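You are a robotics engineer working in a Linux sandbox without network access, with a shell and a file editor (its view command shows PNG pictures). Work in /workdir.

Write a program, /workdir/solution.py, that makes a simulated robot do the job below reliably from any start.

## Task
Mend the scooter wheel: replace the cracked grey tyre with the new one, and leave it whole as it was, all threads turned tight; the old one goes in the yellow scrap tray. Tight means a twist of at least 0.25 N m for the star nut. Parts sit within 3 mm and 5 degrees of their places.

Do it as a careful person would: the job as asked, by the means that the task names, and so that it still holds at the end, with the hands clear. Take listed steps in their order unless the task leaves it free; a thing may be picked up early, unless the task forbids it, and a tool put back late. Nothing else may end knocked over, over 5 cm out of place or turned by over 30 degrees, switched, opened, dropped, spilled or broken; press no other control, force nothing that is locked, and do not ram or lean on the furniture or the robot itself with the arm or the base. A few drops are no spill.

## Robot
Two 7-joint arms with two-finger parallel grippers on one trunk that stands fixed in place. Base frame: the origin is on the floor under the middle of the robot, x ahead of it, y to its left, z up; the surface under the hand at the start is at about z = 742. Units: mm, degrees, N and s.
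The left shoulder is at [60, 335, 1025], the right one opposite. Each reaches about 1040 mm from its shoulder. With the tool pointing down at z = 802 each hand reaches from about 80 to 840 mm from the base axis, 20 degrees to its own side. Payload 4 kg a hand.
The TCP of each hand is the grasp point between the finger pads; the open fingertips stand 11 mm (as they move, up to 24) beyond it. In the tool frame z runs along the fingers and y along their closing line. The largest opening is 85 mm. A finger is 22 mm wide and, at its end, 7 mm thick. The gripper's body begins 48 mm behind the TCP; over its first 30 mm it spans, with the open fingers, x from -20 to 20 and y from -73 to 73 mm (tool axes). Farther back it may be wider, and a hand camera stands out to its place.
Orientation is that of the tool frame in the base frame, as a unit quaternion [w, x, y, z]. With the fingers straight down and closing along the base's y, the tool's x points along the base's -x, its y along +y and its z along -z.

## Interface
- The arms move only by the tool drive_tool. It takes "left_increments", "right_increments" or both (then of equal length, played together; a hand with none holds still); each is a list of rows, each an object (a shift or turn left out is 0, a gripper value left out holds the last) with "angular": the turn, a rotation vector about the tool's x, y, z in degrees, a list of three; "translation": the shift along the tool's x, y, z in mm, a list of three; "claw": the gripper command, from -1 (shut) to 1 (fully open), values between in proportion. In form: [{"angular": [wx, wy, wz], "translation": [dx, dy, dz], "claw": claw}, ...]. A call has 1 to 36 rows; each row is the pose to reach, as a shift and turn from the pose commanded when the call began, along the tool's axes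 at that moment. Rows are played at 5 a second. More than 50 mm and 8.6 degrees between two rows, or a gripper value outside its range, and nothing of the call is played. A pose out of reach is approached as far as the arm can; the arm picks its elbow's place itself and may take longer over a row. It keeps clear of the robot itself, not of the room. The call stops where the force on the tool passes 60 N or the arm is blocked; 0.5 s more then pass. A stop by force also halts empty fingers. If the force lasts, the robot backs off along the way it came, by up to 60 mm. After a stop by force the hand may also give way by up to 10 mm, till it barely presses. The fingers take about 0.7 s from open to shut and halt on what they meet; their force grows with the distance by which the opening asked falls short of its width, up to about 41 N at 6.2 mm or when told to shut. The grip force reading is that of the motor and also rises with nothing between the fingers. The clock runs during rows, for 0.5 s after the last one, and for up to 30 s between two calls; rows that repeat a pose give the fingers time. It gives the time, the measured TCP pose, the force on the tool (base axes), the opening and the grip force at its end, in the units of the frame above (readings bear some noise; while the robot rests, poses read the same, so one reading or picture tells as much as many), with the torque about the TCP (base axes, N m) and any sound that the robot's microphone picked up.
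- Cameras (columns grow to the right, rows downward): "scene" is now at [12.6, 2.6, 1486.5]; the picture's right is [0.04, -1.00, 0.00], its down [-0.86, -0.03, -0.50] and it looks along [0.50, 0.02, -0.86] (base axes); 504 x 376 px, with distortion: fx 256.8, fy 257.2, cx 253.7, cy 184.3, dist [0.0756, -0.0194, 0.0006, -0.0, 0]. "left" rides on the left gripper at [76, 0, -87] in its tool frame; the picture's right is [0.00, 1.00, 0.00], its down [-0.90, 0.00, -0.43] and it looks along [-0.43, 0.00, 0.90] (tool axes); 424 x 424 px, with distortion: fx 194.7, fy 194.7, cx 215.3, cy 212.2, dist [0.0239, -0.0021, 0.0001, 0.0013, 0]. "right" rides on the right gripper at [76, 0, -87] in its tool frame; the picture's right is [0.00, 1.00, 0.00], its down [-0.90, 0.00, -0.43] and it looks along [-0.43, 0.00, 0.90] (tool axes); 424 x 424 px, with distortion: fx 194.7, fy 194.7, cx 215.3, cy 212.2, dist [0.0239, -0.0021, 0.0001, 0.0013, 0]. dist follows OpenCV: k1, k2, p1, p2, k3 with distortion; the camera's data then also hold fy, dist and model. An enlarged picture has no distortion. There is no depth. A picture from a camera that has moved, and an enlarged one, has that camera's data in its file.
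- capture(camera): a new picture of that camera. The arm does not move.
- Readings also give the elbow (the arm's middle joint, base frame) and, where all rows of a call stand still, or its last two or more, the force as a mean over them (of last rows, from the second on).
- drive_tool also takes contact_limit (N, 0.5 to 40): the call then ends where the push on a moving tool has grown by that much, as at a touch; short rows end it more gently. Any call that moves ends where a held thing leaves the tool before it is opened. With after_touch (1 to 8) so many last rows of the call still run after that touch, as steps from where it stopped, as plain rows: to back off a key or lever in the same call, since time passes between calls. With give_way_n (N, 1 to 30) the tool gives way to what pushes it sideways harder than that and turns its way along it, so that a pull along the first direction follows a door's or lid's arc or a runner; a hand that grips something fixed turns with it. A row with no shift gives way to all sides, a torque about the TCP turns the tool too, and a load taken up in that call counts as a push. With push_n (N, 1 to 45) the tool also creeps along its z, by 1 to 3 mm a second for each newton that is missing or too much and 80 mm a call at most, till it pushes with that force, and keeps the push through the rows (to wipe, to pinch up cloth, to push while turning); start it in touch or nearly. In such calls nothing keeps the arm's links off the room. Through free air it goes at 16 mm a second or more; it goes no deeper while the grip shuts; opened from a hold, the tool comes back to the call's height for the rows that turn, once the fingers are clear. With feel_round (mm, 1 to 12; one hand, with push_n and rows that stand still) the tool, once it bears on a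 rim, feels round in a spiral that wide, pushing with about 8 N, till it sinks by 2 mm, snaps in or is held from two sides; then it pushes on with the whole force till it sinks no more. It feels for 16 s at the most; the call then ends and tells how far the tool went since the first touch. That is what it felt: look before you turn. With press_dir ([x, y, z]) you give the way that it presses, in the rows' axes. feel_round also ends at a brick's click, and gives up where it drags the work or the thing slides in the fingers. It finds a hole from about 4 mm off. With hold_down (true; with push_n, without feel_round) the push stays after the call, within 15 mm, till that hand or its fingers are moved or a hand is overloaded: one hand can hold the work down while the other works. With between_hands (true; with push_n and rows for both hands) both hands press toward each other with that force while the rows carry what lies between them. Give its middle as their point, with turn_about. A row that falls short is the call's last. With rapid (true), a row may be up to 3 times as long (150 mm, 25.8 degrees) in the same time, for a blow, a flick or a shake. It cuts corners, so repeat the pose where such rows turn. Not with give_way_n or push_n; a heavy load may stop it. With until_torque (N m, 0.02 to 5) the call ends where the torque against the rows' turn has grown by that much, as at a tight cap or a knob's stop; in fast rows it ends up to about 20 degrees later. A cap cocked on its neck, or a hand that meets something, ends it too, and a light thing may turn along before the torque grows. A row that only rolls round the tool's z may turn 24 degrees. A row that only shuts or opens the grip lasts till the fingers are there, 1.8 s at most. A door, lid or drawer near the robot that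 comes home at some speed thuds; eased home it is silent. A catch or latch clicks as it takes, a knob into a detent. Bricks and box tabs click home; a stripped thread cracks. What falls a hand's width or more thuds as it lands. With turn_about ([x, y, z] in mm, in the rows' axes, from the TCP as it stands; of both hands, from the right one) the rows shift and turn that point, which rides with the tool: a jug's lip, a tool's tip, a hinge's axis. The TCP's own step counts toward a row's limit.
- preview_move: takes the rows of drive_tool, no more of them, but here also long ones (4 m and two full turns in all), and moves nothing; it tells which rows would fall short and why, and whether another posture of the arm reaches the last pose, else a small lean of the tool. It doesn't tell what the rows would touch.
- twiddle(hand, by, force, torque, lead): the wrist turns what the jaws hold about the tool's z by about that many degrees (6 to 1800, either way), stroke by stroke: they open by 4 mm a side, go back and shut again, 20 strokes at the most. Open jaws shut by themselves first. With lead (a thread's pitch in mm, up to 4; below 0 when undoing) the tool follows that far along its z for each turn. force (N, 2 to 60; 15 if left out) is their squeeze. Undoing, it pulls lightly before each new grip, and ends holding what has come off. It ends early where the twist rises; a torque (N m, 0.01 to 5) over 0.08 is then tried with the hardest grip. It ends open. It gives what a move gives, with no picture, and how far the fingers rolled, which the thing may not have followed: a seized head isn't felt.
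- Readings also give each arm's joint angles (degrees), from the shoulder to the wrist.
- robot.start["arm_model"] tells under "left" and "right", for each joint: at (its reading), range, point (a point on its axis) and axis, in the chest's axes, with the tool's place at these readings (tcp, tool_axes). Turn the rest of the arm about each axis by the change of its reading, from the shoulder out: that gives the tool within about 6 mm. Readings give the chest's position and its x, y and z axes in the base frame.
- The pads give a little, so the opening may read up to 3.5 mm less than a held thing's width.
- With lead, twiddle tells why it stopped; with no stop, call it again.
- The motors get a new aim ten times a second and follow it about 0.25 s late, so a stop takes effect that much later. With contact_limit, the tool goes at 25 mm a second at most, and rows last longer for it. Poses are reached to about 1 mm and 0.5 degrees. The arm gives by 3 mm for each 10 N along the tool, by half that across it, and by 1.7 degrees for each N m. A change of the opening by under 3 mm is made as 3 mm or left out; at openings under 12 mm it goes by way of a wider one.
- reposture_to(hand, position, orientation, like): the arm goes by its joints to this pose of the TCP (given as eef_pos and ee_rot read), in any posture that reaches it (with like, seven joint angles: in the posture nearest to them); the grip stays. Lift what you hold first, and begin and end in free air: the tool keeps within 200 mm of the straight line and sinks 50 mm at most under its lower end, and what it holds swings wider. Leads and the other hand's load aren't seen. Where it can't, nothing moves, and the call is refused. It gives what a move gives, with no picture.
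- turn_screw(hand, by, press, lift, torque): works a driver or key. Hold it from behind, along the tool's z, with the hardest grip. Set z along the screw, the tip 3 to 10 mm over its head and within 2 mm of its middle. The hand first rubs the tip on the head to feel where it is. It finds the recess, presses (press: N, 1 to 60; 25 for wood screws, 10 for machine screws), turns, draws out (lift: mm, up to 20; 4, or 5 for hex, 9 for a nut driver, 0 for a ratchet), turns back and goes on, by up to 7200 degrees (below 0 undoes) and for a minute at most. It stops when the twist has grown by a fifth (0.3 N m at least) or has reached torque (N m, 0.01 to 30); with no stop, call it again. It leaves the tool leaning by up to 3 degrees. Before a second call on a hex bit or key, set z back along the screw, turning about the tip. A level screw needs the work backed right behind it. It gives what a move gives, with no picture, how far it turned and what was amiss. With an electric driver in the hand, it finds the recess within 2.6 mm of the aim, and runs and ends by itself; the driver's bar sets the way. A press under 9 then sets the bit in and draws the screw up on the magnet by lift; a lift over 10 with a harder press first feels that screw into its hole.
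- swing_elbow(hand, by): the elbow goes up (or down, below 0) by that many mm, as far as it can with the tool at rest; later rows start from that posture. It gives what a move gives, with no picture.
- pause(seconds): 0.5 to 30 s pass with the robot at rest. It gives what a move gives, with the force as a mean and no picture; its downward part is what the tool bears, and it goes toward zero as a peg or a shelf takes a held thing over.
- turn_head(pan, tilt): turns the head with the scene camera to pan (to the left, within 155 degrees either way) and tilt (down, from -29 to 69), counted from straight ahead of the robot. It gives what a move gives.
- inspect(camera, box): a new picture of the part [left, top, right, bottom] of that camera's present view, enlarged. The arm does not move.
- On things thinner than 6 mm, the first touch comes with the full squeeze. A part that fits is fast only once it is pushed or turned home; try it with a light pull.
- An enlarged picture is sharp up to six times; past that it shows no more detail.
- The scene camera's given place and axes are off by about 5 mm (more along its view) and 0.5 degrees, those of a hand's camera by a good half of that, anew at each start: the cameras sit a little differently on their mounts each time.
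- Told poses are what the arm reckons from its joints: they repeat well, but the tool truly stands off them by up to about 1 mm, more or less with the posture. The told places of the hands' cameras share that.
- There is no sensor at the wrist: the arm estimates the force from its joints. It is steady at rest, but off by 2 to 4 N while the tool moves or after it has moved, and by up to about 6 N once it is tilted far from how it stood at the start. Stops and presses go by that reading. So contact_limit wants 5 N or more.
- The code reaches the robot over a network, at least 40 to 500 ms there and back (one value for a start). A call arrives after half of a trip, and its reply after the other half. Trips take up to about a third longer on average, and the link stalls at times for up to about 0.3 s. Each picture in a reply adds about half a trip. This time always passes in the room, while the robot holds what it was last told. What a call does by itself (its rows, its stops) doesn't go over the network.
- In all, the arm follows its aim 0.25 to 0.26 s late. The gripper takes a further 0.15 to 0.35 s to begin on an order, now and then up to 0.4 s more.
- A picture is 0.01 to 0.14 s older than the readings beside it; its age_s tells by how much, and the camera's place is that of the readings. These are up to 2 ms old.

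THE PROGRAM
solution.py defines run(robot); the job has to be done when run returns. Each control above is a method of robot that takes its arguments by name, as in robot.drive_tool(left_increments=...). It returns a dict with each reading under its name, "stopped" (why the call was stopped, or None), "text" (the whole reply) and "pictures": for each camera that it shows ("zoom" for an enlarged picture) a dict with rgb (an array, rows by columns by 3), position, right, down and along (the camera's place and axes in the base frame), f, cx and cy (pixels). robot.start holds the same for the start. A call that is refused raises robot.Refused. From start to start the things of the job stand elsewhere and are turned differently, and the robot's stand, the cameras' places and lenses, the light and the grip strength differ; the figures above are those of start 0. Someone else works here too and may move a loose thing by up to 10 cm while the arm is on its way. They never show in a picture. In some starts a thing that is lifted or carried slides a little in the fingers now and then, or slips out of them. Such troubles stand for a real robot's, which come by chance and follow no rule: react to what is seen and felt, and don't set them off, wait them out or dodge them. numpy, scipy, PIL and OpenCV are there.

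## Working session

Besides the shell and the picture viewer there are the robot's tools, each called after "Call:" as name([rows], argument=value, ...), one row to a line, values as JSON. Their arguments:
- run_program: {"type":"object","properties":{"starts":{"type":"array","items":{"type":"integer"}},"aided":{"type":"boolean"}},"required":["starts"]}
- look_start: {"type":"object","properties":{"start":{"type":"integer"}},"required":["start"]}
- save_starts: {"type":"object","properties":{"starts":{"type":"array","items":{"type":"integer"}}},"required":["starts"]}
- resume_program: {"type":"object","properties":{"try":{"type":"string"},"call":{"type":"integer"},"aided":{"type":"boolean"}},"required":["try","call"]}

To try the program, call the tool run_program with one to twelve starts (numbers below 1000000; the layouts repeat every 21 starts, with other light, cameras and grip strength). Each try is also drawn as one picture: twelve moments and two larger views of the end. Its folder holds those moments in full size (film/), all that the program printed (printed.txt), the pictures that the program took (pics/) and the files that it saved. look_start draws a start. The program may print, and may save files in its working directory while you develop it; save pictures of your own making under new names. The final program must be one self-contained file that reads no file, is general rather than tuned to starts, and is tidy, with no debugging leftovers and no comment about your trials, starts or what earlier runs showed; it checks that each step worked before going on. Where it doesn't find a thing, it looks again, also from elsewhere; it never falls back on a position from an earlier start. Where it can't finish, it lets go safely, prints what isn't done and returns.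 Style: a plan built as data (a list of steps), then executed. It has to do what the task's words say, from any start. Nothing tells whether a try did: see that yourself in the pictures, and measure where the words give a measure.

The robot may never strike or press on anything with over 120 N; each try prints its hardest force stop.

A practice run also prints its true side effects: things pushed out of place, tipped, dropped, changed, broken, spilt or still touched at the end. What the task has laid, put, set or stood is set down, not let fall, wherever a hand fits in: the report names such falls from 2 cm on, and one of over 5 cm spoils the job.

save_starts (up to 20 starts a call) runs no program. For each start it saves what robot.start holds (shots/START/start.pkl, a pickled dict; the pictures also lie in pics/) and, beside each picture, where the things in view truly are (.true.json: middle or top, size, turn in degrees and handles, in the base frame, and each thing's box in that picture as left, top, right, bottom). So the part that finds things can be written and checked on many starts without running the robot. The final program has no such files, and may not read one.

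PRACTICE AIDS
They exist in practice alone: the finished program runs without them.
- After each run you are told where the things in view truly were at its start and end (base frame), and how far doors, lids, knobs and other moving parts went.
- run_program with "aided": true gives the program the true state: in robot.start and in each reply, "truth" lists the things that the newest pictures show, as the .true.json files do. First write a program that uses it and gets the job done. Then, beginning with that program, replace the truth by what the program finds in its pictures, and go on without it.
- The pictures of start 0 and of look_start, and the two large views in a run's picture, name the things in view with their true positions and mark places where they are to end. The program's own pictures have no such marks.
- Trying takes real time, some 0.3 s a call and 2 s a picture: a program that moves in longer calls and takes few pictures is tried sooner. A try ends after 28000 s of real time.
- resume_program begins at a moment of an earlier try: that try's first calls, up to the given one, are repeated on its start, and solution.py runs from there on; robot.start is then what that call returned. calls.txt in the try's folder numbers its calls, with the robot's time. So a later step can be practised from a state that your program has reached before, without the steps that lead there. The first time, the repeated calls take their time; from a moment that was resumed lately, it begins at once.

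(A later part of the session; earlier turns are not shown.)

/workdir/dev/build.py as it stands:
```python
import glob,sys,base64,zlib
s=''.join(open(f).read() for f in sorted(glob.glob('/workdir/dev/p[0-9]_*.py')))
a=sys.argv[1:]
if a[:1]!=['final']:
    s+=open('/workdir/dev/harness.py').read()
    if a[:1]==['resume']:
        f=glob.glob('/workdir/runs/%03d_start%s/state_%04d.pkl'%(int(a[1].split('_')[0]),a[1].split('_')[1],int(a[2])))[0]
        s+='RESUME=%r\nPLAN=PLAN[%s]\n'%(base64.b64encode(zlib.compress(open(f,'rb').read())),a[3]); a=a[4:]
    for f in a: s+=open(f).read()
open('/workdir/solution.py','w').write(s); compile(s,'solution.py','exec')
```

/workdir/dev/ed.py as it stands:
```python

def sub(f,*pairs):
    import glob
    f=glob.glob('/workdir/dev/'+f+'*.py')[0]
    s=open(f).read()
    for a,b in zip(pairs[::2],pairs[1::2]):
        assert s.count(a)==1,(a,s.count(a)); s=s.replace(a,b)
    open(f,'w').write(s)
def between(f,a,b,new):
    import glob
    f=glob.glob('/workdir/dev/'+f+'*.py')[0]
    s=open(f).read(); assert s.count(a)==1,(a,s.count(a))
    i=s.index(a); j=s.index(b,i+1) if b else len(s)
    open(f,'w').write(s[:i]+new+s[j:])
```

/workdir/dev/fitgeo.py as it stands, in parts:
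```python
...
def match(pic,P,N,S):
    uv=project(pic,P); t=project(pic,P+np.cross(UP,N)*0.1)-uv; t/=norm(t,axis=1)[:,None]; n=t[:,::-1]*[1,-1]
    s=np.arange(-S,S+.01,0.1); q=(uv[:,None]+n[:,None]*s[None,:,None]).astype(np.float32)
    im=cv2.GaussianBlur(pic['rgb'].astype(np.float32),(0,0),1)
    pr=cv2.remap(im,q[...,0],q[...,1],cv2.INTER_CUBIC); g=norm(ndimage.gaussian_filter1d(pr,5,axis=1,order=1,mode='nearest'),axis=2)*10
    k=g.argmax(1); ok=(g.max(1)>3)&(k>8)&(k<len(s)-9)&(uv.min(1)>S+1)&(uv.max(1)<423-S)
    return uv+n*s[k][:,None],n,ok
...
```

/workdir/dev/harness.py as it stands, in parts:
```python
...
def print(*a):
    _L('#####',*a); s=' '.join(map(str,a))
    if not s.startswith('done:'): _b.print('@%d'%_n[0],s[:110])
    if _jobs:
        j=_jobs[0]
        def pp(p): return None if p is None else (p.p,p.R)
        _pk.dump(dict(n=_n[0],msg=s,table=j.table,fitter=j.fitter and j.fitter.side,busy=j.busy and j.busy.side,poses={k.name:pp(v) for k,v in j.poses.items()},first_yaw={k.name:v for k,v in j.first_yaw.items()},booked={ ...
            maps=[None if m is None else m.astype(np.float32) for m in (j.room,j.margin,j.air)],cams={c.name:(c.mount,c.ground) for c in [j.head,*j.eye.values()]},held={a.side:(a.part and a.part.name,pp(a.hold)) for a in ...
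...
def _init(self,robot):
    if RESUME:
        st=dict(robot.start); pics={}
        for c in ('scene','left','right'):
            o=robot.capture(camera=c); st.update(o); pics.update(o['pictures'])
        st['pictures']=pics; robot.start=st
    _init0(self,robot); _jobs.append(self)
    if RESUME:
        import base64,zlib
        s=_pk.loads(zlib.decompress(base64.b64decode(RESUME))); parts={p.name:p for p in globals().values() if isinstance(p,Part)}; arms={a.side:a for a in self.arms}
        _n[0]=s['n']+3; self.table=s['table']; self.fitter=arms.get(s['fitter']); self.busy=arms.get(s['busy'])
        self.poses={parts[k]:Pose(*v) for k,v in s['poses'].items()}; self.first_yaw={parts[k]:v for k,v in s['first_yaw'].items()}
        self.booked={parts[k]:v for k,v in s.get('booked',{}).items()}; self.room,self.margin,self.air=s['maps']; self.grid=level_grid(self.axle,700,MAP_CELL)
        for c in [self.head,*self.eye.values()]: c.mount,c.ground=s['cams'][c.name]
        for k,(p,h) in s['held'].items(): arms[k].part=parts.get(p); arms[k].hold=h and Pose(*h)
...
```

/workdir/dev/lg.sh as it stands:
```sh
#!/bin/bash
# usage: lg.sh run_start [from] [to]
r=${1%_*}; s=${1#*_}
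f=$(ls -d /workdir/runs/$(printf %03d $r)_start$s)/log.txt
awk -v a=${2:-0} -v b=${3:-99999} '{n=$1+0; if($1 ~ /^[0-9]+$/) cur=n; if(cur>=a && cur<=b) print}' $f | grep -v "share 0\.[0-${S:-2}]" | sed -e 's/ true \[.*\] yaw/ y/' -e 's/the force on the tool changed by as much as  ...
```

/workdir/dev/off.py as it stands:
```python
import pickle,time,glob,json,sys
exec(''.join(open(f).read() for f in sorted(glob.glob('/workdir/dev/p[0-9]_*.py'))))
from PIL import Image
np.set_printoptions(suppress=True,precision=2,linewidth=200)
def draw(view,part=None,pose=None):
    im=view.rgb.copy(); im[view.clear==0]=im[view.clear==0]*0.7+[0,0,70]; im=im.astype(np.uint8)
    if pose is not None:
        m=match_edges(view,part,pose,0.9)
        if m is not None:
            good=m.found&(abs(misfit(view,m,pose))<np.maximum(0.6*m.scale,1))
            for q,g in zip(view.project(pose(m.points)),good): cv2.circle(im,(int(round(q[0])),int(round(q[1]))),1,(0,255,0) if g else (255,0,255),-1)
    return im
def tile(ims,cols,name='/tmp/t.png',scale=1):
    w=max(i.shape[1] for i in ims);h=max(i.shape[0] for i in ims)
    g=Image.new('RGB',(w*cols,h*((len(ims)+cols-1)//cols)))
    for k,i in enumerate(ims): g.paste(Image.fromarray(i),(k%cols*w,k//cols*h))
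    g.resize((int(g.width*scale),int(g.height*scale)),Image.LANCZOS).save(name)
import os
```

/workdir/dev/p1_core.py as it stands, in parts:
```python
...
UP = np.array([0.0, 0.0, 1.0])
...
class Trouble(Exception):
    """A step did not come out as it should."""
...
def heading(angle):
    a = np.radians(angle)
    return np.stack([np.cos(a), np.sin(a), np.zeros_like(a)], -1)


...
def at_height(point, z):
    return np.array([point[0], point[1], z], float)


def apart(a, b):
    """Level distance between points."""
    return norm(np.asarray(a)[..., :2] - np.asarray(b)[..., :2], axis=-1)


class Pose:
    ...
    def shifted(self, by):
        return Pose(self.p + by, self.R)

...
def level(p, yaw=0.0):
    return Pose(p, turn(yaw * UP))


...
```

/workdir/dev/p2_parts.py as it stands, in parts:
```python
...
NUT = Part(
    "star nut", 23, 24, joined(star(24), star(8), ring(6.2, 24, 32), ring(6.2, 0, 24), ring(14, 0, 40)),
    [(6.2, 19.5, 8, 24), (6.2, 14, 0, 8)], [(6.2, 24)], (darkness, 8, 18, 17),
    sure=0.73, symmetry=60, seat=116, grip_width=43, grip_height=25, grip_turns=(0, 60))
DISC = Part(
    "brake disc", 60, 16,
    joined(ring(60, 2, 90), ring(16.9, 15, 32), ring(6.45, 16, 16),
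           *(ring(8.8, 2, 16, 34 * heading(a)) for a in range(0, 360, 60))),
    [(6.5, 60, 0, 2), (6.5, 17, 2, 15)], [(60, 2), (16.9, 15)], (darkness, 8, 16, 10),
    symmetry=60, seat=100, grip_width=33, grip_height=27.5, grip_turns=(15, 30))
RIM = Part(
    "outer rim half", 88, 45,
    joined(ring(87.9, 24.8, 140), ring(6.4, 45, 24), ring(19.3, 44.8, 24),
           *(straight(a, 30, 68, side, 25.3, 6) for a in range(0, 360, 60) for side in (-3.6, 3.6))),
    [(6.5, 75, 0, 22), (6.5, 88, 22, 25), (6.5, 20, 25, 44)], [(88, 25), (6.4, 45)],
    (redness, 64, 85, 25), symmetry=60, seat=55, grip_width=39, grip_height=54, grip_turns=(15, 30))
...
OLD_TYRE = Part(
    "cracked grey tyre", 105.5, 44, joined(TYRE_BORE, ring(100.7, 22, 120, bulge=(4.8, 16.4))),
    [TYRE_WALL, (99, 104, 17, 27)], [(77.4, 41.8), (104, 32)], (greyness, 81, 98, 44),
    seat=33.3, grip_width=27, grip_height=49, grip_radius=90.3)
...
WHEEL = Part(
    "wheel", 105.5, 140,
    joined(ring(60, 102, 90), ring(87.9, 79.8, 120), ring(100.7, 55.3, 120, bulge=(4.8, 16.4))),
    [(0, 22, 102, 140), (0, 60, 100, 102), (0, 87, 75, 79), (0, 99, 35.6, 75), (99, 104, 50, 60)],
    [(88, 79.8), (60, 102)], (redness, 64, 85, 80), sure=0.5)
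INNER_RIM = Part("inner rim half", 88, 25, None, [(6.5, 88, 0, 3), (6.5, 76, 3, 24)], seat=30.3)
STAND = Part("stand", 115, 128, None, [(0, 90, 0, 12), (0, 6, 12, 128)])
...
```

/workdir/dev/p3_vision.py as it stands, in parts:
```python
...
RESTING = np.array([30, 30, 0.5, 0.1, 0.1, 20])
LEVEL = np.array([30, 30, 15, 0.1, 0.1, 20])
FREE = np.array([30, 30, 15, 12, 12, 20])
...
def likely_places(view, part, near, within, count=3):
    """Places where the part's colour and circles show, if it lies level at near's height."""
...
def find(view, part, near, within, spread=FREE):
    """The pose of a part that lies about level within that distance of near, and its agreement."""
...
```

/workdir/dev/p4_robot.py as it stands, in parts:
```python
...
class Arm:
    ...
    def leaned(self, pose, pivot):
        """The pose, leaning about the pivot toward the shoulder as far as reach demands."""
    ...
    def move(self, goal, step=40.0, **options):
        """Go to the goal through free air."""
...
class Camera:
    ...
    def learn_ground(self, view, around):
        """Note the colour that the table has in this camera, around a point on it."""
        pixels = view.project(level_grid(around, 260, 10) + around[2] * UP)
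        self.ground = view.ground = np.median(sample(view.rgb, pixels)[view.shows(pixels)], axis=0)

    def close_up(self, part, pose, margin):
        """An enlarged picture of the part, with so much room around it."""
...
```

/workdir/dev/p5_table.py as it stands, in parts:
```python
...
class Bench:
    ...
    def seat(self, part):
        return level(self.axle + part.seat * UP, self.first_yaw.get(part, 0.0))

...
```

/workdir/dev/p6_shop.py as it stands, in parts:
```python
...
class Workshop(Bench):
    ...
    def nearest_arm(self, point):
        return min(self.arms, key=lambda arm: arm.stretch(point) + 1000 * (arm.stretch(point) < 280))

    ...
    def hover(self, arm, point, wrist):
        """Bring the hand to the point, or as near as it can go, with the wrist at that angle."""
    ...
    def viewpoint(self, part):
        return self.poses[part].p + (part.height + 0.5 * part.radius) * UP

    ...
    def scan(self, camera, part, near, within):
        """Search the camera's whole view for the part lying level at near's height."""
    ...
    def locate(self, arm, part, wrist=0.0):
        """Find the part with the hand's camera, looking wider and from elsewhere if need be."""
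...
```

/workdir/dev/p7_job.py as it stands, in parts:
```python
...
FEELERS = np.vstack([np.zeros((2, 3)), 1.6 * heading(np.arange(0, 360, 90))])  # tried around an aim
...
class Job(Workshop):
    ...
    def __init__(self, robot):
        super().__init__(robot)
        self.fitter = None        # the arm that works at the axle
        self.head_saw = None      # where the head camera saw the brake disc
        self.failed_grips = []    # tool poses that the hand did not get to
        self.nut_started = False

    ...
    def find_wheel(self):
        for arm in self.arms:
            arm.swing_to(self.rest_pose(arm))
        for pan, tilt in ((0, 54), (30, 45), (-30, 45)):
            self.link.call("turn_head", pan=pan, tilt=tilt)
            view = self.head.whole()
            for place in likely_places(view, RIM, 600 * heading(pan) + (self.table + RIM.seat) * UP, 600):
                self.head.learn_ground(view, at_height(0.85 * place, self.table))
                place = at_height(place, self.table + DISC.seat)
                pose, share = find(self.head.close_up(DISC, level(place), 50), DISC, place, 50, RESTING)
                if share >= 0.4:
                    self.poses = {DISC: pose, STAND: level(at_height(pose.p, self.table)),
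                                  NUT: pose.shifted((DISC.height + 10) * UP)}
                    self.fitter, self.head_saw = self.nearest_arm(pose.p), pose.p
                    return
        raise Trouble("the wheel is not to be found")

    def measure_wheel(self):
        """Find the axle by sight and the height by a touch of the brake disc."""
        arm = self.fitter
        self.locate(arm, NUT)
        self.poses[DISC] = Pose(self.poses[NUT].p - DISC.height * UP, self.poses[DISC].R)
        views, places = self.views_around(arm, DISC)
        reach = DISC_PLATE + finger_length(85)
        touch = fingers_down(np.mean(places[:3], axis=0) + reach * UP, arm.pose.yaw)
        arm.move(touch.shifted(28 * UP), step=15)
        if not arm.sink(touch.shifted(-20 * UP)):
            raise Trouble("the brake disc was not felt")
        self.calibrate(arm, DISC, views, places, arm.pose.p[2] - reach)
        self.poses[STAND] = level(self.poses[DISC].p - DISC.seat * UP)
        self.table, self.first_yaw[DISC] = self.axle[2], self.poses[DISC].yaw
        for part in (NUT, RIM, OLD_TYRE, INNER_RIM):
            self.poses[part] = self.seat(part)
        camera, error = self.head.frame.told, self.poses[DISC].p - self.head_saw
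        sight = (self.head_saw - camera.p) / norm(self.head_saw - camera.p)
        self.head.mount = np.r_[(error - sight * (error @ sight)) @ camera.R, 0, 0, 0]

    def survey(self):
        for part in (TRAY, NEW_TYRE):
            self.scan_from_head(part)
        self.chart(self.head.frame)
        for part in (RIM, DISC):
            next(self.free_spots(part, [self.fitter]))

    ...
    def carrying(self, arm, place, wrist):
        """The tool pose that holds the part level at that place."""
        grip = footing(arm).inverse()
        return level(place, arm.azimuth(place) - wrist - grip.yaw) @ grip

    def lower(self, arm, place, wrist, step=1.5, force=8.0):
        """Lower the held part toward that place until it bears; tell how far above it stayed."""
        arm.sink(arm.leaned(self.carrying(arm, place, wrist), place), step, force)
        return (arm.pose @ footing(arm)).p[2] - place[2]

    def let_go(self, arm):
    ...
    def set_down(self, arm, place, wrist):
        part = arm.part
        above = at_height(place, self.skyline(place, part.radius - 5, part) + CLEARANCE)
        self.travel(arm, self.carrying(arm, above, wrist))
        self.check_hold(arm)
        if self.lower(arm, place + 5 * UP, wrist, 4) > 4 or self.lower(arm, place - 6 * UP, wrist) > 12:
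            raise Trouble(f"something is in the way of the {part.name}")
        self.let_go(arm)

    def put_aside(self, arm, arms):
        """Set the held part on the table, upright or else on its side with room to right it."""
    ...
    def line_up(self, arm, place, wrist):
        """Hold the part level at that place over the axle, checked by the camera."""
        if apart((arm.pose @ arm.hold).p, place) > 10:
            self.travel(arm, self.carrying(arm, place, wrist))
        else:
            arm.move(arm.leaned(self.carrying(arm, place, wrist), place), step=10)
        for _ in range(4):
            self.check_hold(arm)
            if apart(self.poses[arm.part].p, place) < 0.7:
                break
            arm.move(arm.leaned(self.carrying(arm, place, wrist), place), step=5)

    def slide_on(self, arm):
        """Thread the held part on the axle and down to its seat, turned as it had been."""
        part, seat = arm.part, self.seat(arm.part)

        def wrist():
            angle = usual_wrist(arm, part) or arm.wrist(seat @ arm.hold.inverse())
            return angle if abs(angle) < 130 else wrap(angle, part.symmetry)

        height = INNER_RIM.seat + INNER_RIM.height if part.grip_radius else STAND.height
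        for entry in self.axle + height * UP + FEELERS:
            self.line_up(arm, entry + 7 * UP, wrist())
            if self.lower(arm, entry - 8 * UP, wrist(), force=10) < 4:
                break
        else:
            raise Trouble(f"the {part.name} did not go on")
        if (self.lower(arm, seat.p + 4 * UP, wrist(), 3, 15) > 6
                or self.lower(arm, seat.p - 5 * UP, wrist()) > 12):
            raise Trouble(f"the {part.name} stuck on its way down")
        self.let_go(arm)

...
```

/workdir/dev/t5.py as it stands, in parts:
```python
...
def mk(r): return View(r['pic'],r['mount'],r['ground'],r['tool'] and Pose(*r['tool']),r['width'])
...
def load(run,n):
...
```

```bash
cd /workdir/dev && cat > shares.py <<'E'
import sys,glob,re,collections
# best share per picture, grouped by who/part
G=collections.defaultdict(list)
for f in sorted(sum((glob.glob('/workdir/runs/%s*/log.txt'%p) for p in sys.argv[1:]),[])):
    best={}
    for l in open(f):
        m=re.match(r'\s+(\d+) (\S+) (.*?) \[.*share ([\d.]+)',l)
        if m:
            k=(int(m[1]),m[3]); w='head' if 'scan_from_head' in m[2] or 'finish' in m[2] else 'wheel' if 'find_wheel' in m[2] else 'hunt' if 'rummage' in m[2] else 'hand'
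            if float(m[4])>=best.get(k,(0,))[0]: best[k]=(float(m[4]),w)
    for (n,p),(s,w) in best.items(): G[w,p].append((s,f.split('/')[-2].split('start')[1]+'@%d'%n))
for k,v in sorted(G.items()):
    if k[0]!='hunt': print(k,len(v),'median',sorted(v)[len(v)//2][0],' '.join('%.2f:%s'%x for x in sorted(v)[:9]))
E
python shares.py 027
```

```text
('hand', 'brake disc') 146 median 0.96 0.69:108@13 0.69:108@15 0.69:108@17 0.70:102@15 0.70:102@17 0.70:108@11 0.71:102@11 0.71:105@11 0.72:100@15
('hand', 'cracked grey tyre') 64 median 0.93 0.67:100@101 0.68:108@101 0.72:107@99 0.74:102@99 0.74:108@103 0.76:103@110 0.76:105@111 0.76:106@99 0.77:101@119
('hand', 'new tyre') 64 median 0.95 0.80:101@182 0.83:101@184 0.84:100@141 0.84:110@136 0.85:103@153 0.86:101@192 0.86:105@158 0.86:108@174 0.87:102@151
('hand', 'outer rim half') 173 median 0.94 0.21:105@195 0.22:101@88 0.24:101@87 0.25:101@89 0.29:101@85 0.76:105@77 0.80:100@169 0.80:107@76 0.81:110@149
('hand', 'star nut') 155 median 0.95 0.00:109@56 0.00:109@66 0.00:109@77 0.00:109@87 0.00:109@97 0.42:109@100 0.42:109@69 0.44:109@70 0.45:109@58
('head', 'cracked grey tyre') 8 median 0.91 0.59:106@222 0.70:110@228 0.87:103@246 0.88:108@261 0.91:107@226 0.93:101@281 0.96:102@239 0.99:100@255
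('head', 'new tyre') 9 median 0.97 0.94:100@26 0.96:106@26 0.97:101@26 0.97:102@26 0.97:103@26 0.97:105@26 0.97:108@26 0.98:107@26 0.98:110@26
('wheel', 'brake disc') 33 median 0.34 0.29:109@9 0.30:109@39 0.30:109@45 0.31:109@11 0.31:109@29 0.31:109@6 0.32:109@14 0.32:109@30 0.32:109@40
```

```bash
cd /workdir/dev && cat > t21.py <<'E'
from t5 import *
ims=[]
for s,n,p in ((109,5,WHEEL),(106,5,WHEEL),(108,5,WHEEL),(106,222,OLD_TYRE)):
    a=[a for a in pickle.load(open('/workdir/runs/027_start%d/views.pkl'%s,'rb')) if a['n']==n][0]; v=mk(a)
    f=a['fits'][0]; place=at_height(f[1],742) if p is WHEEL else f[1]
    pose,sh=find(v,p,place,40,RESTING); p2,s2=find(v,p,place,40,LEVEL); p3,s3=find(v,p,place,40,FREE)
    print(s,v.grain,pose.p,sh,p2.p,s2,p3.p,p3.tilt,s3); ims.append(draw(v,p,pose))
tile(ims,2)
E
python t21.py
```

```text
109 0.9542366 [670.27  28.88 742.4 ] 0.41216216216216217 [653.03  25.53 762.47] 0.9121621621621622 [653.21  25.46 762.36] 0.15940520225973148 0.9155405405405406
106 0.8448845 [ 709.27 -148.94  742.83] 0.5085910652920962 [ 699.15 -148.18  754.83] 0.9140893470790378 [ 699.91 -148.34  754.42] 0.5985589799242738 0.8561643835616438
108 0.6330859 [734.59 180.7  743.24] 0.5609756097560976 [728.98 178.22 750.36] 0.8641114982578397 [731.07 178.43 749.25] 1.1598126678205334 0.8448275862068966
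106 0.6502774 [ 655.41 -488.43  752.45] 0.7425742574257426 [ 649.38 -483.9   759.08] 0.9552238805970149 [ 648.82 -483.47  759.66] 0.3173728847717434 0.945273631840796
```

View /tmp/t.png

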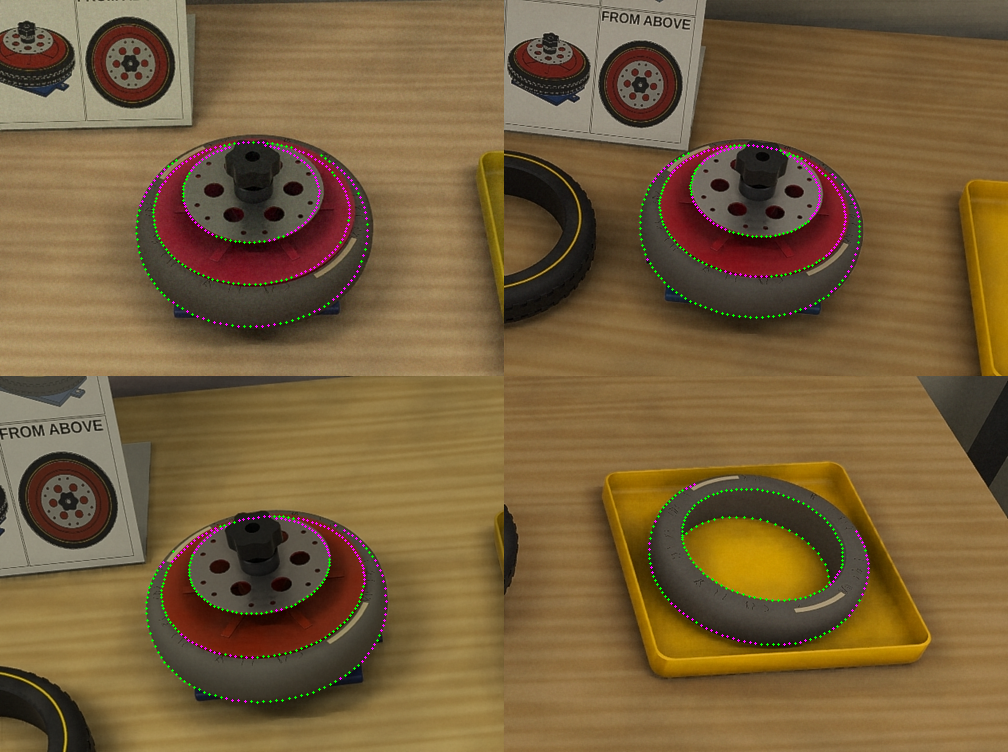

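```bash
cd /workdir/dev && python - <<'E'
from ed import *
sub('p2','(redness, 64, 85, 80), sure=0.5)','(redness, 64, 85, 80))')
between('p7','''            for place in likely_places(view, RIM, 600''','''        raise Trouble("the wheel is not to be found")''','''            for place in likely_places(view, WHEEL, at_height(500 * heading(pan), self.table), 480):
                self.head.learn_ground(view, at_height(0.85 * place, self.table))
                pose, share = find(self.head.close_up(WHEEL, level(place), 10), WHEEL, place, 40, LEVEL)
                if share >= WHEEL.sure:
                    self.poses = {part: pose.shifted(part.seat * UP) for part in (STAND, DISC, NUT)}
                    self.table, self.fitter, self.head_saw = pose.p[2], self.nearest_arm(pose.p), pose.p
                    return
''')
between('p7','''        camera, error = self.head.frame.told''','''
    def survey(self):''','''        self.head.mount = np.r_[(self.axle - self.head_saw) @ self.head.frame.told.R, 0, 0, 0]
''')
sub('p7','# where the head camera saw the brake disc','# where the head camera saw the wheel',
'''        self.locate(arm, NUT)
        self.poses[DISC] = Pose(''','''        self.hover(arm, self.viewpoint(NUT) + 60 * UP, 0)
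        self.scan(self.eye[arm], NUT, self.seat(NUT).p, 70)
        self.locate(arm, NUT)
        self.poses[DISC] = Pose(''')
between('p7','''        if (self.lower(arm, seat.p + 4 * UP, wrist(), 3, 15) > 6''','''        self.let_go(arm)

    def start_nut''','''        for aim in seat.p + 4 * UP + FEELERS[1:]:
            if arm.part is RIM and apart(aim, seat.p) > 0:
                arm.move(self.carrying(arm, aim + (stuck + 4) * UP, wrist()))
            stuck = self.lower(arm, aim, wrist(), 3, 15)
            if stuck < 6:
                break
        else:
            raise Trouble(f"the {part.name} stuck on its way down")
        if part.grip_radius:
            self.line_up(arm, aim, wrist())
        self.lower(arm, seat.p - 5 * UP, wrist())
''')
sub('p7','''            if arm.part is RIM and apart(aim, seat.p) > 0:
                arm.move(self.carrying(arm, aim + (stuck + 4) * UP, wrist()))
            stuck = self.lower(arm, aim, wrist(), 3, 15)
            if stuck < 6:
                break
''','''            if apart(aim, seat.p) > 0:
                self.steer(arm, at_height(aim, (arm.pose @ arm.hold).p[2] + 4), wrist())
            if self.lower(arm, aim, wrist(), 3, 15) < 6:
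                break
''','''            arm.move(arm.leaned(self.carrying(arm, place, wrist), place), step=10)
''','''            self.steer(arm, place, wrist)
''','''            if apart(self.poses[arm.part].p, place) < 0.7:
                break
            arm.move(arm.leaned(self.carrying(arm, place, wrist), place), step=5)
''','''            if apart(self.poses[arm.part].p, place) < 0.7 and self.poses[arm.part].tilt < 1.5:
                break
            self.steer(arm, place, wrist)
''','''    def lower(self, arm, place''','''    def steer(self, arm, place, wrist):
        arm.move(arm.leaned(self.carrying(arm, place, wrist), place), step=5)

    def lower(self, arm, place''')
E
sed -i 's/self.grid=level_grid(self.axle,700,MAP_CELL)$/self.grid=level_grid(self.axle,700,MAP_CELL); self.surveyed=self.head.frame; self.surveyed.ground=s["cams"]["scene"][1]/' harness.py; ls ../runs/027_start105/state*; python build.py resume 27_105 158 8:9
```

```text
../runs/027_start105/state_0005.pkl
../runs/027_start105/state_0019.pkl
../runs/027_start105/state_0026.pkl
../runs/027_start105/state_0050.pkl
../runs/027_start105/state_0070.pkl
../runs/027_start105/state_0090.pkl
../runs/027_start105/state_0126.pkl
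../runs/027_start105/state_0134.pkl
../runs/027_start105/state_0158.pkl
../runs/027_start105/state_0173.pkl
../runs/027_start105/state_0190.pkl
../runs/027_start105/state_0214.pkl
../runs/027_start105/state_0236.pkl
../runs/027_start105/state_0260.pkl
../runs/027_start105/state_0266.pkl
```

Call:
resume_program(try="027_start105", call=158)

```text
start 105: the program ran to its end; ended at 595 s after 26 calls; force stops 0; side effects: none; picture: runs/028_start105/film.png
truly, at the start (base frame, mm): new tyre middle [521.0, 294.0, 764.0], turned -161.0 degrees; outer rim half middle [660.0, 45.0, 820.0], turned -87.0 degrees; brake disc middle [660.0, 45.0, 850.0], turned -87.0 degrees; star nut middle [660.0, 45.0, 870.0], turned -87.0 degrees; cracked grey tyre middle [660.0, 45.0, 797.0], turned -87.0 degrees; yellow scrap tray top [669.0, -305.0, 746.0], turned 93.0 degrees; yellow scrap tray middle [669.0, -305.0, 757.0], turned -87.0 degrees
truly, at the end (base frame, mm): inner rim half middle [660.0, 45.0, 785.0], turned -86.0 degrees; new tyre middle [659.0, 46.0, 797.0], turned 175.0 degrees; outer rim half middle [660.0, 45.0, 820.0], turned -87.0 degrees; brake disc middle [460.0, 99.0, 750.0], turned -91.0 degrees; star nut middle [360.0, 15.0, 754.0], turned 3.0 degrees; cracked grey tyre middle [673.0, -305.0, 768.0], turned -114.0 degrees; yellow scrap tray top [669.0, -305.0, 746.0], turned 93.0 degrees; yellow scrap tray middle [669.0, -305.0, 757.0], turned -87.0 degrees; leaflet middle [814.0, 437.0, 875.0], turned -99.0 degrees
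```

```bash
cd /workdir/dev && W=200 S=7 ./lg.sh 28_105 172 190; python build.py; python -c "print([s for s in range(111,200) if s%21==20])"
```

```text
    172 take/check_hold/glance outer rim half [474.59 -99.56 756.35] yaw -47.7 tilt 0.1 share 0.93 
173 t576 slide_on/line_up/travel l [660.9 46.6 929.7] yaw -11.9 tilt 0.2 F [-1.6 -1.2 -1.4] Tz 0.03 w 38.4 g 37.8 J347 2 37 -13
    174 line_up/check_hold/glance outer rim half [660.5   46.81 875.51] yaw -26.9 tilt 0.2 share 0.96 
175 t577 line_up/steer/move l [660.0 45.5 930.8] yaw -11.9 tilt 0.2 F [-1.5 -1.4 -2.2] Tz -0.12 w 38.4 g 38.0 J347 2 37 -13
    176 line_up/check_hold/glance outer rim half [659.71  45.59 876.31] yaw -26.9 tilt 0.3 share 0.96 
177 t581 slide_on/lower/sink l [659.8 45.9 915.4] yaw -11.9 tilt 0.7 F [0.3 -1.9 -1.9] Tz -0.01 w 38.4 g 37.5 J347 2 38 -13
178 t586 slide_on/lower/sink l [659.5 46.0 855.0] yaw -11.9 tilt 0.3 F [1.5 -0.8 -1.2] Tz -0.02 w 38.4 g 37.7 J347 1 46 -13
179 t588 slide_on/lower/sink l [659.4 45.9 850.1] yaw -11.9 tilt 0.3 F [1.5 -0.8 0.8] Tz -0.08 w 38.4 g 37.6 J347 1 46 -13 stopped in row 7: TOUCH
180 t590 slide_on/let_go/fingers l [659.4 45.9 850.3] yaw -11.9 tilt 0.3 F [1.4 -0.4 2.2] Tz -0.27 w 51.2 g 0.0 J347 1 46 -13
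181 t591 slide_on/let_go/move l [659.8 45.2 880.1] yaw -11.9 tilt 0.4 F [1.0 0.1 -0.6] Tz -0.09 w 51.2 g 0.2 J347 1 43 -13
182 t593 locate/hover/travel l [659.3 45.7 910.9] yaw -11.9 tilt 0.3 F [0.6 -1.0 1.6] Tz 0.0 w 51.2 g 0.0 J347 1 40 -13
183 t594 shift/locate/fingers l [659.2 45.7 910.5] yaw -11.9 tilt 0.2 F [0.6 -1.0 1.6] Tz -0.03 w 85.1 g 0.0 J347 1 40 -13
    184 shift/locate/glance outer rim half [659.33  46.07 796.66] yaw -26.8 tilt 0.7 share 0.89 
##### done: refit the outer rim half
mounts [array([-0.37  0.39  4.4   0.33  0.05  0.01]) array([ 1.72 -3.45 -2.77  0.05 -0.17  0.21])] cpu 0.663825156
[125, 146, 167, 188]
```

Call:
run_program(starts=[109,111,112,113,114,115,116,117,118,119,120,126])

```text
start 109: the program ran to its end; ended at 828 s after 255 calls; force stops 0; side effects: none; picture: runs/029_start109/film.png
truly, at the start (base frame, mm): new tyre middle [635.0, 404.0, 771.0], turned -33.0 degrees; outer rim half middle [664.0, 27.0, 826.0], turned -88.0 degrees; brake disc middle [664.0, 27.0, 857.0], turned -88.0 degrees; star nut middle [664.0, 27.0, 877.0], turned -88.0 degrees; cracked grey tyre middle [664.0, 27.0, 804.0], turned -88.0 degrees; yellow scrap tray top [663.0, -324.0, 753.0], turned 92.0 degrees
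truly, at the end (base frame, mm): new tyre middle [663.0, 26.0, 804.0], turned -59.0 degrees; outer rim half middle [663.0, 27.0, 826.0], turned -89.0 degrees; brake disc middle [664.0, 27.0, 857.0], turned -88.0 degrees; star nut middle [664.0, 27.0, 877.0], turned 26.0 degrees; cracked grey tyre middle [666.0, -323.0, 775.0], turned -117.0 degrees; yellow scrap tray top [664.0, -323.0, 753.0], turned 92.0 degrees

start 111: the program ran to its end; ended at 813 s after 245 calls; force stops 0; side effects: none; picture: runs/029_start111/film.png
truly, at the start (base frame, mm): new tyre middle [540.0, 264.0, 760.0], turned 13.0 degrees; outer rim half middle [642.0, -6.0, 816.0], turned -88.0 degrees; brake disc middle [642.0, -6.0, 846.0], turned -88.0 degrees; star nut middle [642.0, -6.0, 866.0], turned -88.0 degrees; cracked grey tyre middle [642.0, -6.0, 793.0], turned -88.0 degrees; yellow scrap tray top [646.0, -356.0, 742.0], turned 92.0 degrees
truly, at the end (base frame, mm): new tyre middle [642.0, -5.0, 793.0], turned -3.0 degrees; outer rim half middle [642.0, -6.0, 816.0], turned -88.0 degrees; brake disc middle [642.0, -6.0, 846.0], turned -88.0 degrees; star nut middle [642.0, -6.0, 866.0], turned 27.0 degrees; cracked grey tyre middle [647.0, -352.0, 764.0], turned -120.0 degrees; yellow scrap tray top [646.0, -356.0, 742.0], turned 92.0 degrees

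start 112: the program ran to its end; ended at 924 s after 303 calls; force stops 0; side effects: none; picture: runs/029_start112/film.png
truly, at the start (base frame, mm): new tyre middle [565.0, 404.0, 757.0], turned 127.0 degrees; outer rim half middle [688.0, 41.0, 813.0], turned -91.0 degrees; brake disc middle [688.0, 41.0, 843.0], turned -91.0 degrees; star nut middle [688.0, 41.0, 863.0], turned -91.0 degrees; cracked grey tyre middle [688.0, 41.0, 790.0], turned -91.0 degrees; yellow scrap tray top [671.0, -309.0, 739.0], turned 89.0 degrees
truly, at the end (base frame, mm): new tyre middle [688.0, 41.0, 790.0], turned 92.0 degrees; outer rim half middle [689.0, 41.0, 813.0], turned -91.0 degrees; brake disc middle [689.0, 41.0, 843.0], turned -91.0 degrees; star nut middle [688.0, 41.0, 863.0], turned 31.0 degrees; cracked grey tyre middle [675.0, -309.0, 761.0], turned -119.0 degrees; yellow scrap tray top [671.0, -309.0, 739.0], turned 89.0 degrees
@82 trouble (take off the outer rim half): stopped in row 7 (left hand): the held thing left the tool; the command
@101 trouble (take off the outer rim half): stopped in row 7 (left hand): the held thing left the tool; the command
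@182 trouble (fit the new tyre): stopped in row 6 (left hand): the held thing left the tool; the commanded pose is

start 113: the program ran to its end; ended at 867 s after 253 calls; force stops 0; side effects: none; picture: runs/029_start113/film.png
truly, at the start (base frame, mm): new tyre middle [623.0, 297.0, 763.0], turned 167.0 degrees; outer rim half middle [639.0, -8.0, 818.0], turned -88.0 degrees; brake disc middle [639.0, -8.0, 849.0], turned -88.0 degrees; star nut middle [639.0, -8.0, 869.0], turned -88.0 degrees; cracked grey tyre middle [639.0, -8.0, 796.0], turned -88.0 degrees; yellow scrap tray top [642.0, -358.0, 745.0], turned 92.0 degrees
truly, at the end (base frame, mm): inner rim half middle [639.0, -8.0, 783.0], turned -87.0 degrees; new tyre middle [639.0, -9.0, 796.0], turned 137.0 degrees; outer rim half middle [639.0, -8.0, 818.0], turned -88.0 degrees; brake disc middle [640.0, -8.0, 849.0], turned -88.0 degrees; star nut middle [639.0, -8.0, 869.0], turned 22.0 degrees; cracked grey tyre middle [646.0, -358.0, 767.0], turned -120.0 degrees; yellow scrap tray top [643.0, -358.0, 745.0], turned 92.0 degrees

start 114: the program ran to its end; ended at 750 s after 230 calls; force stops 0; side effects: none; picture: runs/029_start114/film.png
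truly, at the start (base frame, mm): new tyre middle [444.0, 264.0, 770.0], turned -66.0 degrees; outer rim half middle [643.0, -9.0, 825.0], turned -87.0 degrees; brake disc middle [643.0, -9.0, 856.0], turned -87.0 degrees; star nut middle [643.0, -9.0, 876.0], turned -87.0 degrees; cracked grey tyre middle [643.0, -9.0, 803.0], turned -87.0 degrees; yellow scrap tray top [650.0, -359.0, 752.0], turned 93.0 degrees
truly, at the end (base frame, mm): new tyre middle [642.0, -9.0, 803.0], turned -98.0 degrees; outer rim half middle [642.0, -9.0, 825.0], turned -88.0 degrees; brake disc middle [642.0, -9.0, 856.0], turned -87.0 degrees; star nut middle [643.0, -9.0, 876.0], turned 22.0 degrees; cracked grey tyre middle [647.0, -356.0, 774.0], turned -119.0 degrees; yellow scrap tray top [649.0, -359.0, 752.0], turned 93.0 degrees

start 115: the program ran to its end; ended at 827 s after 279 calls; force stops 0; side effects: none; picture: runs/029_start115/film.png
truly, at the start (base frame, mm): new tyre middle [601.0, 293.0, 758.0], turned -25.0 degrees; outer rim half middle [651.0, 26.0, 814.0], turned -92.0 degrees; brake disc middle [651.0, 26.0, 844.0], turned -92.0 degrees; star nut middle [651.0, 26.0, 864.0], turned -92.0 degrees; cracked grey tyre middle [651.0, 26.0, 791.0], turned -92.0 degrees; yellow scrap tray top [627.0, -323.0, 740.0], turned 88.0 degrees; yellow scrap tray middle [627.0, -323.0, 751.0], turned -92.0 degrees
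truly, at the end (base frame, mm): inner rim half middle [651.0, 26.0, 779.0], turned -107.0 degrees; new tyre middle [651.0, 27.0, 791.0], turned -48.0 degrees; outer rim half middle [651.0, 26.0, 814.0], turned -92.0 degrees; brake disc middle [651.0, 26.0, 844.0], turned -93.0 degrees; star nut middle [651.0, 26.0, 864.0], turned 28.0 degrees; cracked grey tyre middle [626.0, -319.0, 762.0], turned -121.0 degrees; yellow scrap tray top [627.0, -323.0, 740.0], turned 88.0 degrees
@81 trouble (take off the outer rim half): stopped in row 8 (left hand): the held thing left the tool; the command
@161 trouble (fit the new tyre): stopped in row 4 (left hand): the held thing left the tool; the commanded pose is

start 116: the program ran to its end; ended at 742 s after 233 calls; force stops 0; side effects: none; picture: runs/029_start116/film.png
truly, at the start (base frame, mm): new tyre middle [624.0, 635.0, 759.0], turned -101.0 degrees; outer rim half middle [689.0, 290.0, 815.0], turned -79.0 degrees; brake disc middle [689.0, 290.0, 846.0], turned -79.0 degrees; star nut middle [689.0, 290.0, 866.0], turned -79.0 degrees; cracked grey tyre middle [689.0, 290.0, 792.0], turned -79.0 degrees; yellow scrap tray top [744.0, -56.0, 742.0], turned 101.0 degrees
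truly, at the end (base frame, mm): new tyre middle [690.0, 289.0, 792.0], turned -136.0 degrees; outer rim half middle [690.0, 290.0, 815.0], turned -79.0 degrees; brake disc middle [690.0, 289.0, 846.0], turned -79.0 degrees; star nut middle [689.0, 290.0, 866.0], turned 53.0 degrees; cracked grey tyre middle [742.0, -56.0, 763.0], turned -110.0 degrees; yellow scrap tray top [745.0, -57.0, 742.0], turned 101.0 degrees

start 117: the program ran to its end; ended at 915 s after 310 calls; force stops 0; side effects: none; picture: runs/029_start117/film.png
truly, at the start (base frame, mm): new tyre middle [680.0, 234.0, 769.0], turned 75.0 degrees; outer rim half middle [689.0, -99.0, 825.0], turned -93.0 degrees; brake disc middle [689.0, -99.0, 855.0], turned -93.0 degrees; star nut middle [689.0, -99.0, 875.0], turned -93.0 degrees; cracked grey tyre middle [689.0, -99.0, 802.0], turned -93.0 degrees; yellow scrap tray top [661.0, -448.0, 751.0], turned 87.0 degrees; yellow scrap tray middle [661.0, -448.0, 762.0], turned -93.0 degrees
truly, at the end (base frame, mm): inner rim half middle [690.0, -99.0, 790.0], turned -94.0 degrees; new tyre middle [690.0, -99.0, 802.0], turned 30.0 degrees; outer rim half middle [690.0, -99.0, 825.0], turned -93.0 degrees; brake disc middle [690.0, -98.0, 855.0], turned -93.0 degrees; star nut middle [689.0, -99.0, 875.0], turned 30.0 degrees; cracked grey tyre middle [664.0, -444.0, 773.0], turned -119.0 degrees; yellow scrap tray top [662.0, -448.0, 751.0], turned 87.0 degrees
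@157 trouble (fit the new tyre): the left hand fell short of [617. -48. 837.]
@188 trouble (fit the new tyre): the right hand fell short of [ 605. -130.  838.]

start 118: the program ran to its end; ended at 857 s after 245 calls; force stops 0; side effects: none; picture: runs/029_start118/film.png
truly, at the start (base frame, mm): new tyre middle [565.0, 410.0, 770.0], turned -56.0 degrees; outer rim half middle [684.0, 57.0, 826.0], turned -87.0 degrees; brake disc middle [684.0, 57.0, 856.0], turned -87.0 degrees; star nut middle [684.0, 57.0, 876.0], turned -87.0 degrees; cracked grey tyre middle [684.0, 57.0, 803.0], turned -87.0 degrees; yellow scrap tray top [692.0, -293.0, 752.0], turned 93.0 degrees
truly, at the end (base frame, mm): new tyre middle [684.0, 56.0, 803.0], turned -95.0 degrees; outer rim half middle [684.0, 56.0, 826.0], turned -87.0 degrees; brake disc middle [684.0, 56.0, 856.0], turned -87.0 degrees; star nut middle [684.0, 57.0, 876.0], turned 27.0 degrees; cracked grey tyre middle [698.0, -295.0, 774.0], turned -114.0 degrees; yellow scrap tray top [692.0, -293.0, 752.0], turned 93.0 degrees

start 119: the program ran to its end; ended at 816 s after 263 calls; force stops 0; side effects: none; picture: runs/029_start119/film.png
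truly, at the start (base frame, mm): new tyre middle [747.0, 159.0, 754.0], turned -61.0 degrees; outer rim half middle [711.0, -225.0, 810.0], turned -103.0 degrees; brake disc middle [711.0, -225.0, 840.0], turned -103.0 degrees; star nut middle [711.0, -225.0, 860.0], turned -103.0 degrees; cracked grey tyre middle [711.0, -225.0, 787.0], turned -103.0 degrees; yellow scrap tray top [625.0, -564.0, 736.0], turned 77.0 degrees; yellow scrap tray middle [625.0, -564.0, 747.0], turned -103.0 degrees
truly, at the end (base frame, mm): inner rim half middle [712.0, -225.0, 775.0], turned -103.0 degrees; new tyre middle [712.0, -225.0, 787.0], turned -111.0 degrees; outer rim half middle [711.0, -225.0, 810.0], turned -103.0 degrees; brake disc middle [712.0, -225.0, 840.0], turned -102.0 degrees; star nut middle [711.0, -225.0, 860.0], turned 5.0 degrees; cracked grey tyre middle [627.0, -564.0, 758.0], turned -140.0 degrees; yellow scrap tray top [626.0, -564.0, 736.0], turned 77.0 degrees

start 120: the program ran to its end; ended at 787 s after 240 calls; force stops 0; side effects: none; picture: runs/029_start120/film.png
truly, at the start (base frame, mm): new tyre middle [621.0, 177.0, 771.0], turned 61.0 degrees; outer rim half middle [694.0, -142.0, 827.0], turned -93.0 degrees; brake disc middle [694.0, -142.0, 857.0], turned -94.0 degrees; star nut middle [694.0, -142.0, 877.0], turned -93.0 degrees; cracked grey tyre middle [694.0, -142.0, 804.0], turned -93.0 degrees; yellow scrap tray top [663.0, -490.0, 753.0], turned 87.0 degrees; yellow scrap tray middle [663.0, -490.0, 764.0], turned -93.0 degrees
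truly, at the end (base frame, mm): new tyre middle [694.0, -142.0, 804.0], turned 32.0 degrees; outer rim half middle [694.0, -141.0, 827.0], turned -94.0 degrees; brake disc middle [695.0, -142.0, 857.0], turned -93.0 degrees; star nut middle [694.0, -142.0, 877.0], turned 8.0 degrees; cracked grey tyre middle [665.0, -488.0, 775.0], turned -123.0 degrees; yellow scrap tray top [663.0, -490.0, 753.0], turned 87.0 degrees

start 126: the program ran to its end; ended at 800 s after 250 calls; force stops 0; side effects: none; picture: runs/029_start126/film.png
truly, at the start (base frame, mm): new tyre middle [521.0, 294.0, 764.0], turned -161.0 degrees; outer rim half middle [660.0, 45.0, 820.0], turned -87.0 degrees; brake disc middle [660.0, 45.0, 850.0], turned -87.0 degrees; star nut middle [660.0, 45.0, 870.0], turned -87.0 degrees; cracked grey tyre middle [660.0, 45.0, 797.0], turned -87.0 degrees; yellow scrap tray top [669.0, -305.0, 746.0], turned 93.0 degrees
truly, at the end (base frame, mm): new tyre middle [660.0, 44.0, 797.0], turned 174.0 degrees; outer rim half middle [660.0, 44.0, 820.0], turned -87.0 degrees; brake disc middle [660.0, 45.0, 850.0], turned -87.0 degrees; star nut middle [660.0, 45.0, 870.0], turned 29.0 degrees; cracked grey tyre middle [678.0, -306.0, 768.0], turned -115.0 degrees; yellow scrap tray top [669.0, -305.0, 746.0], turned 93.0 degrees
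```

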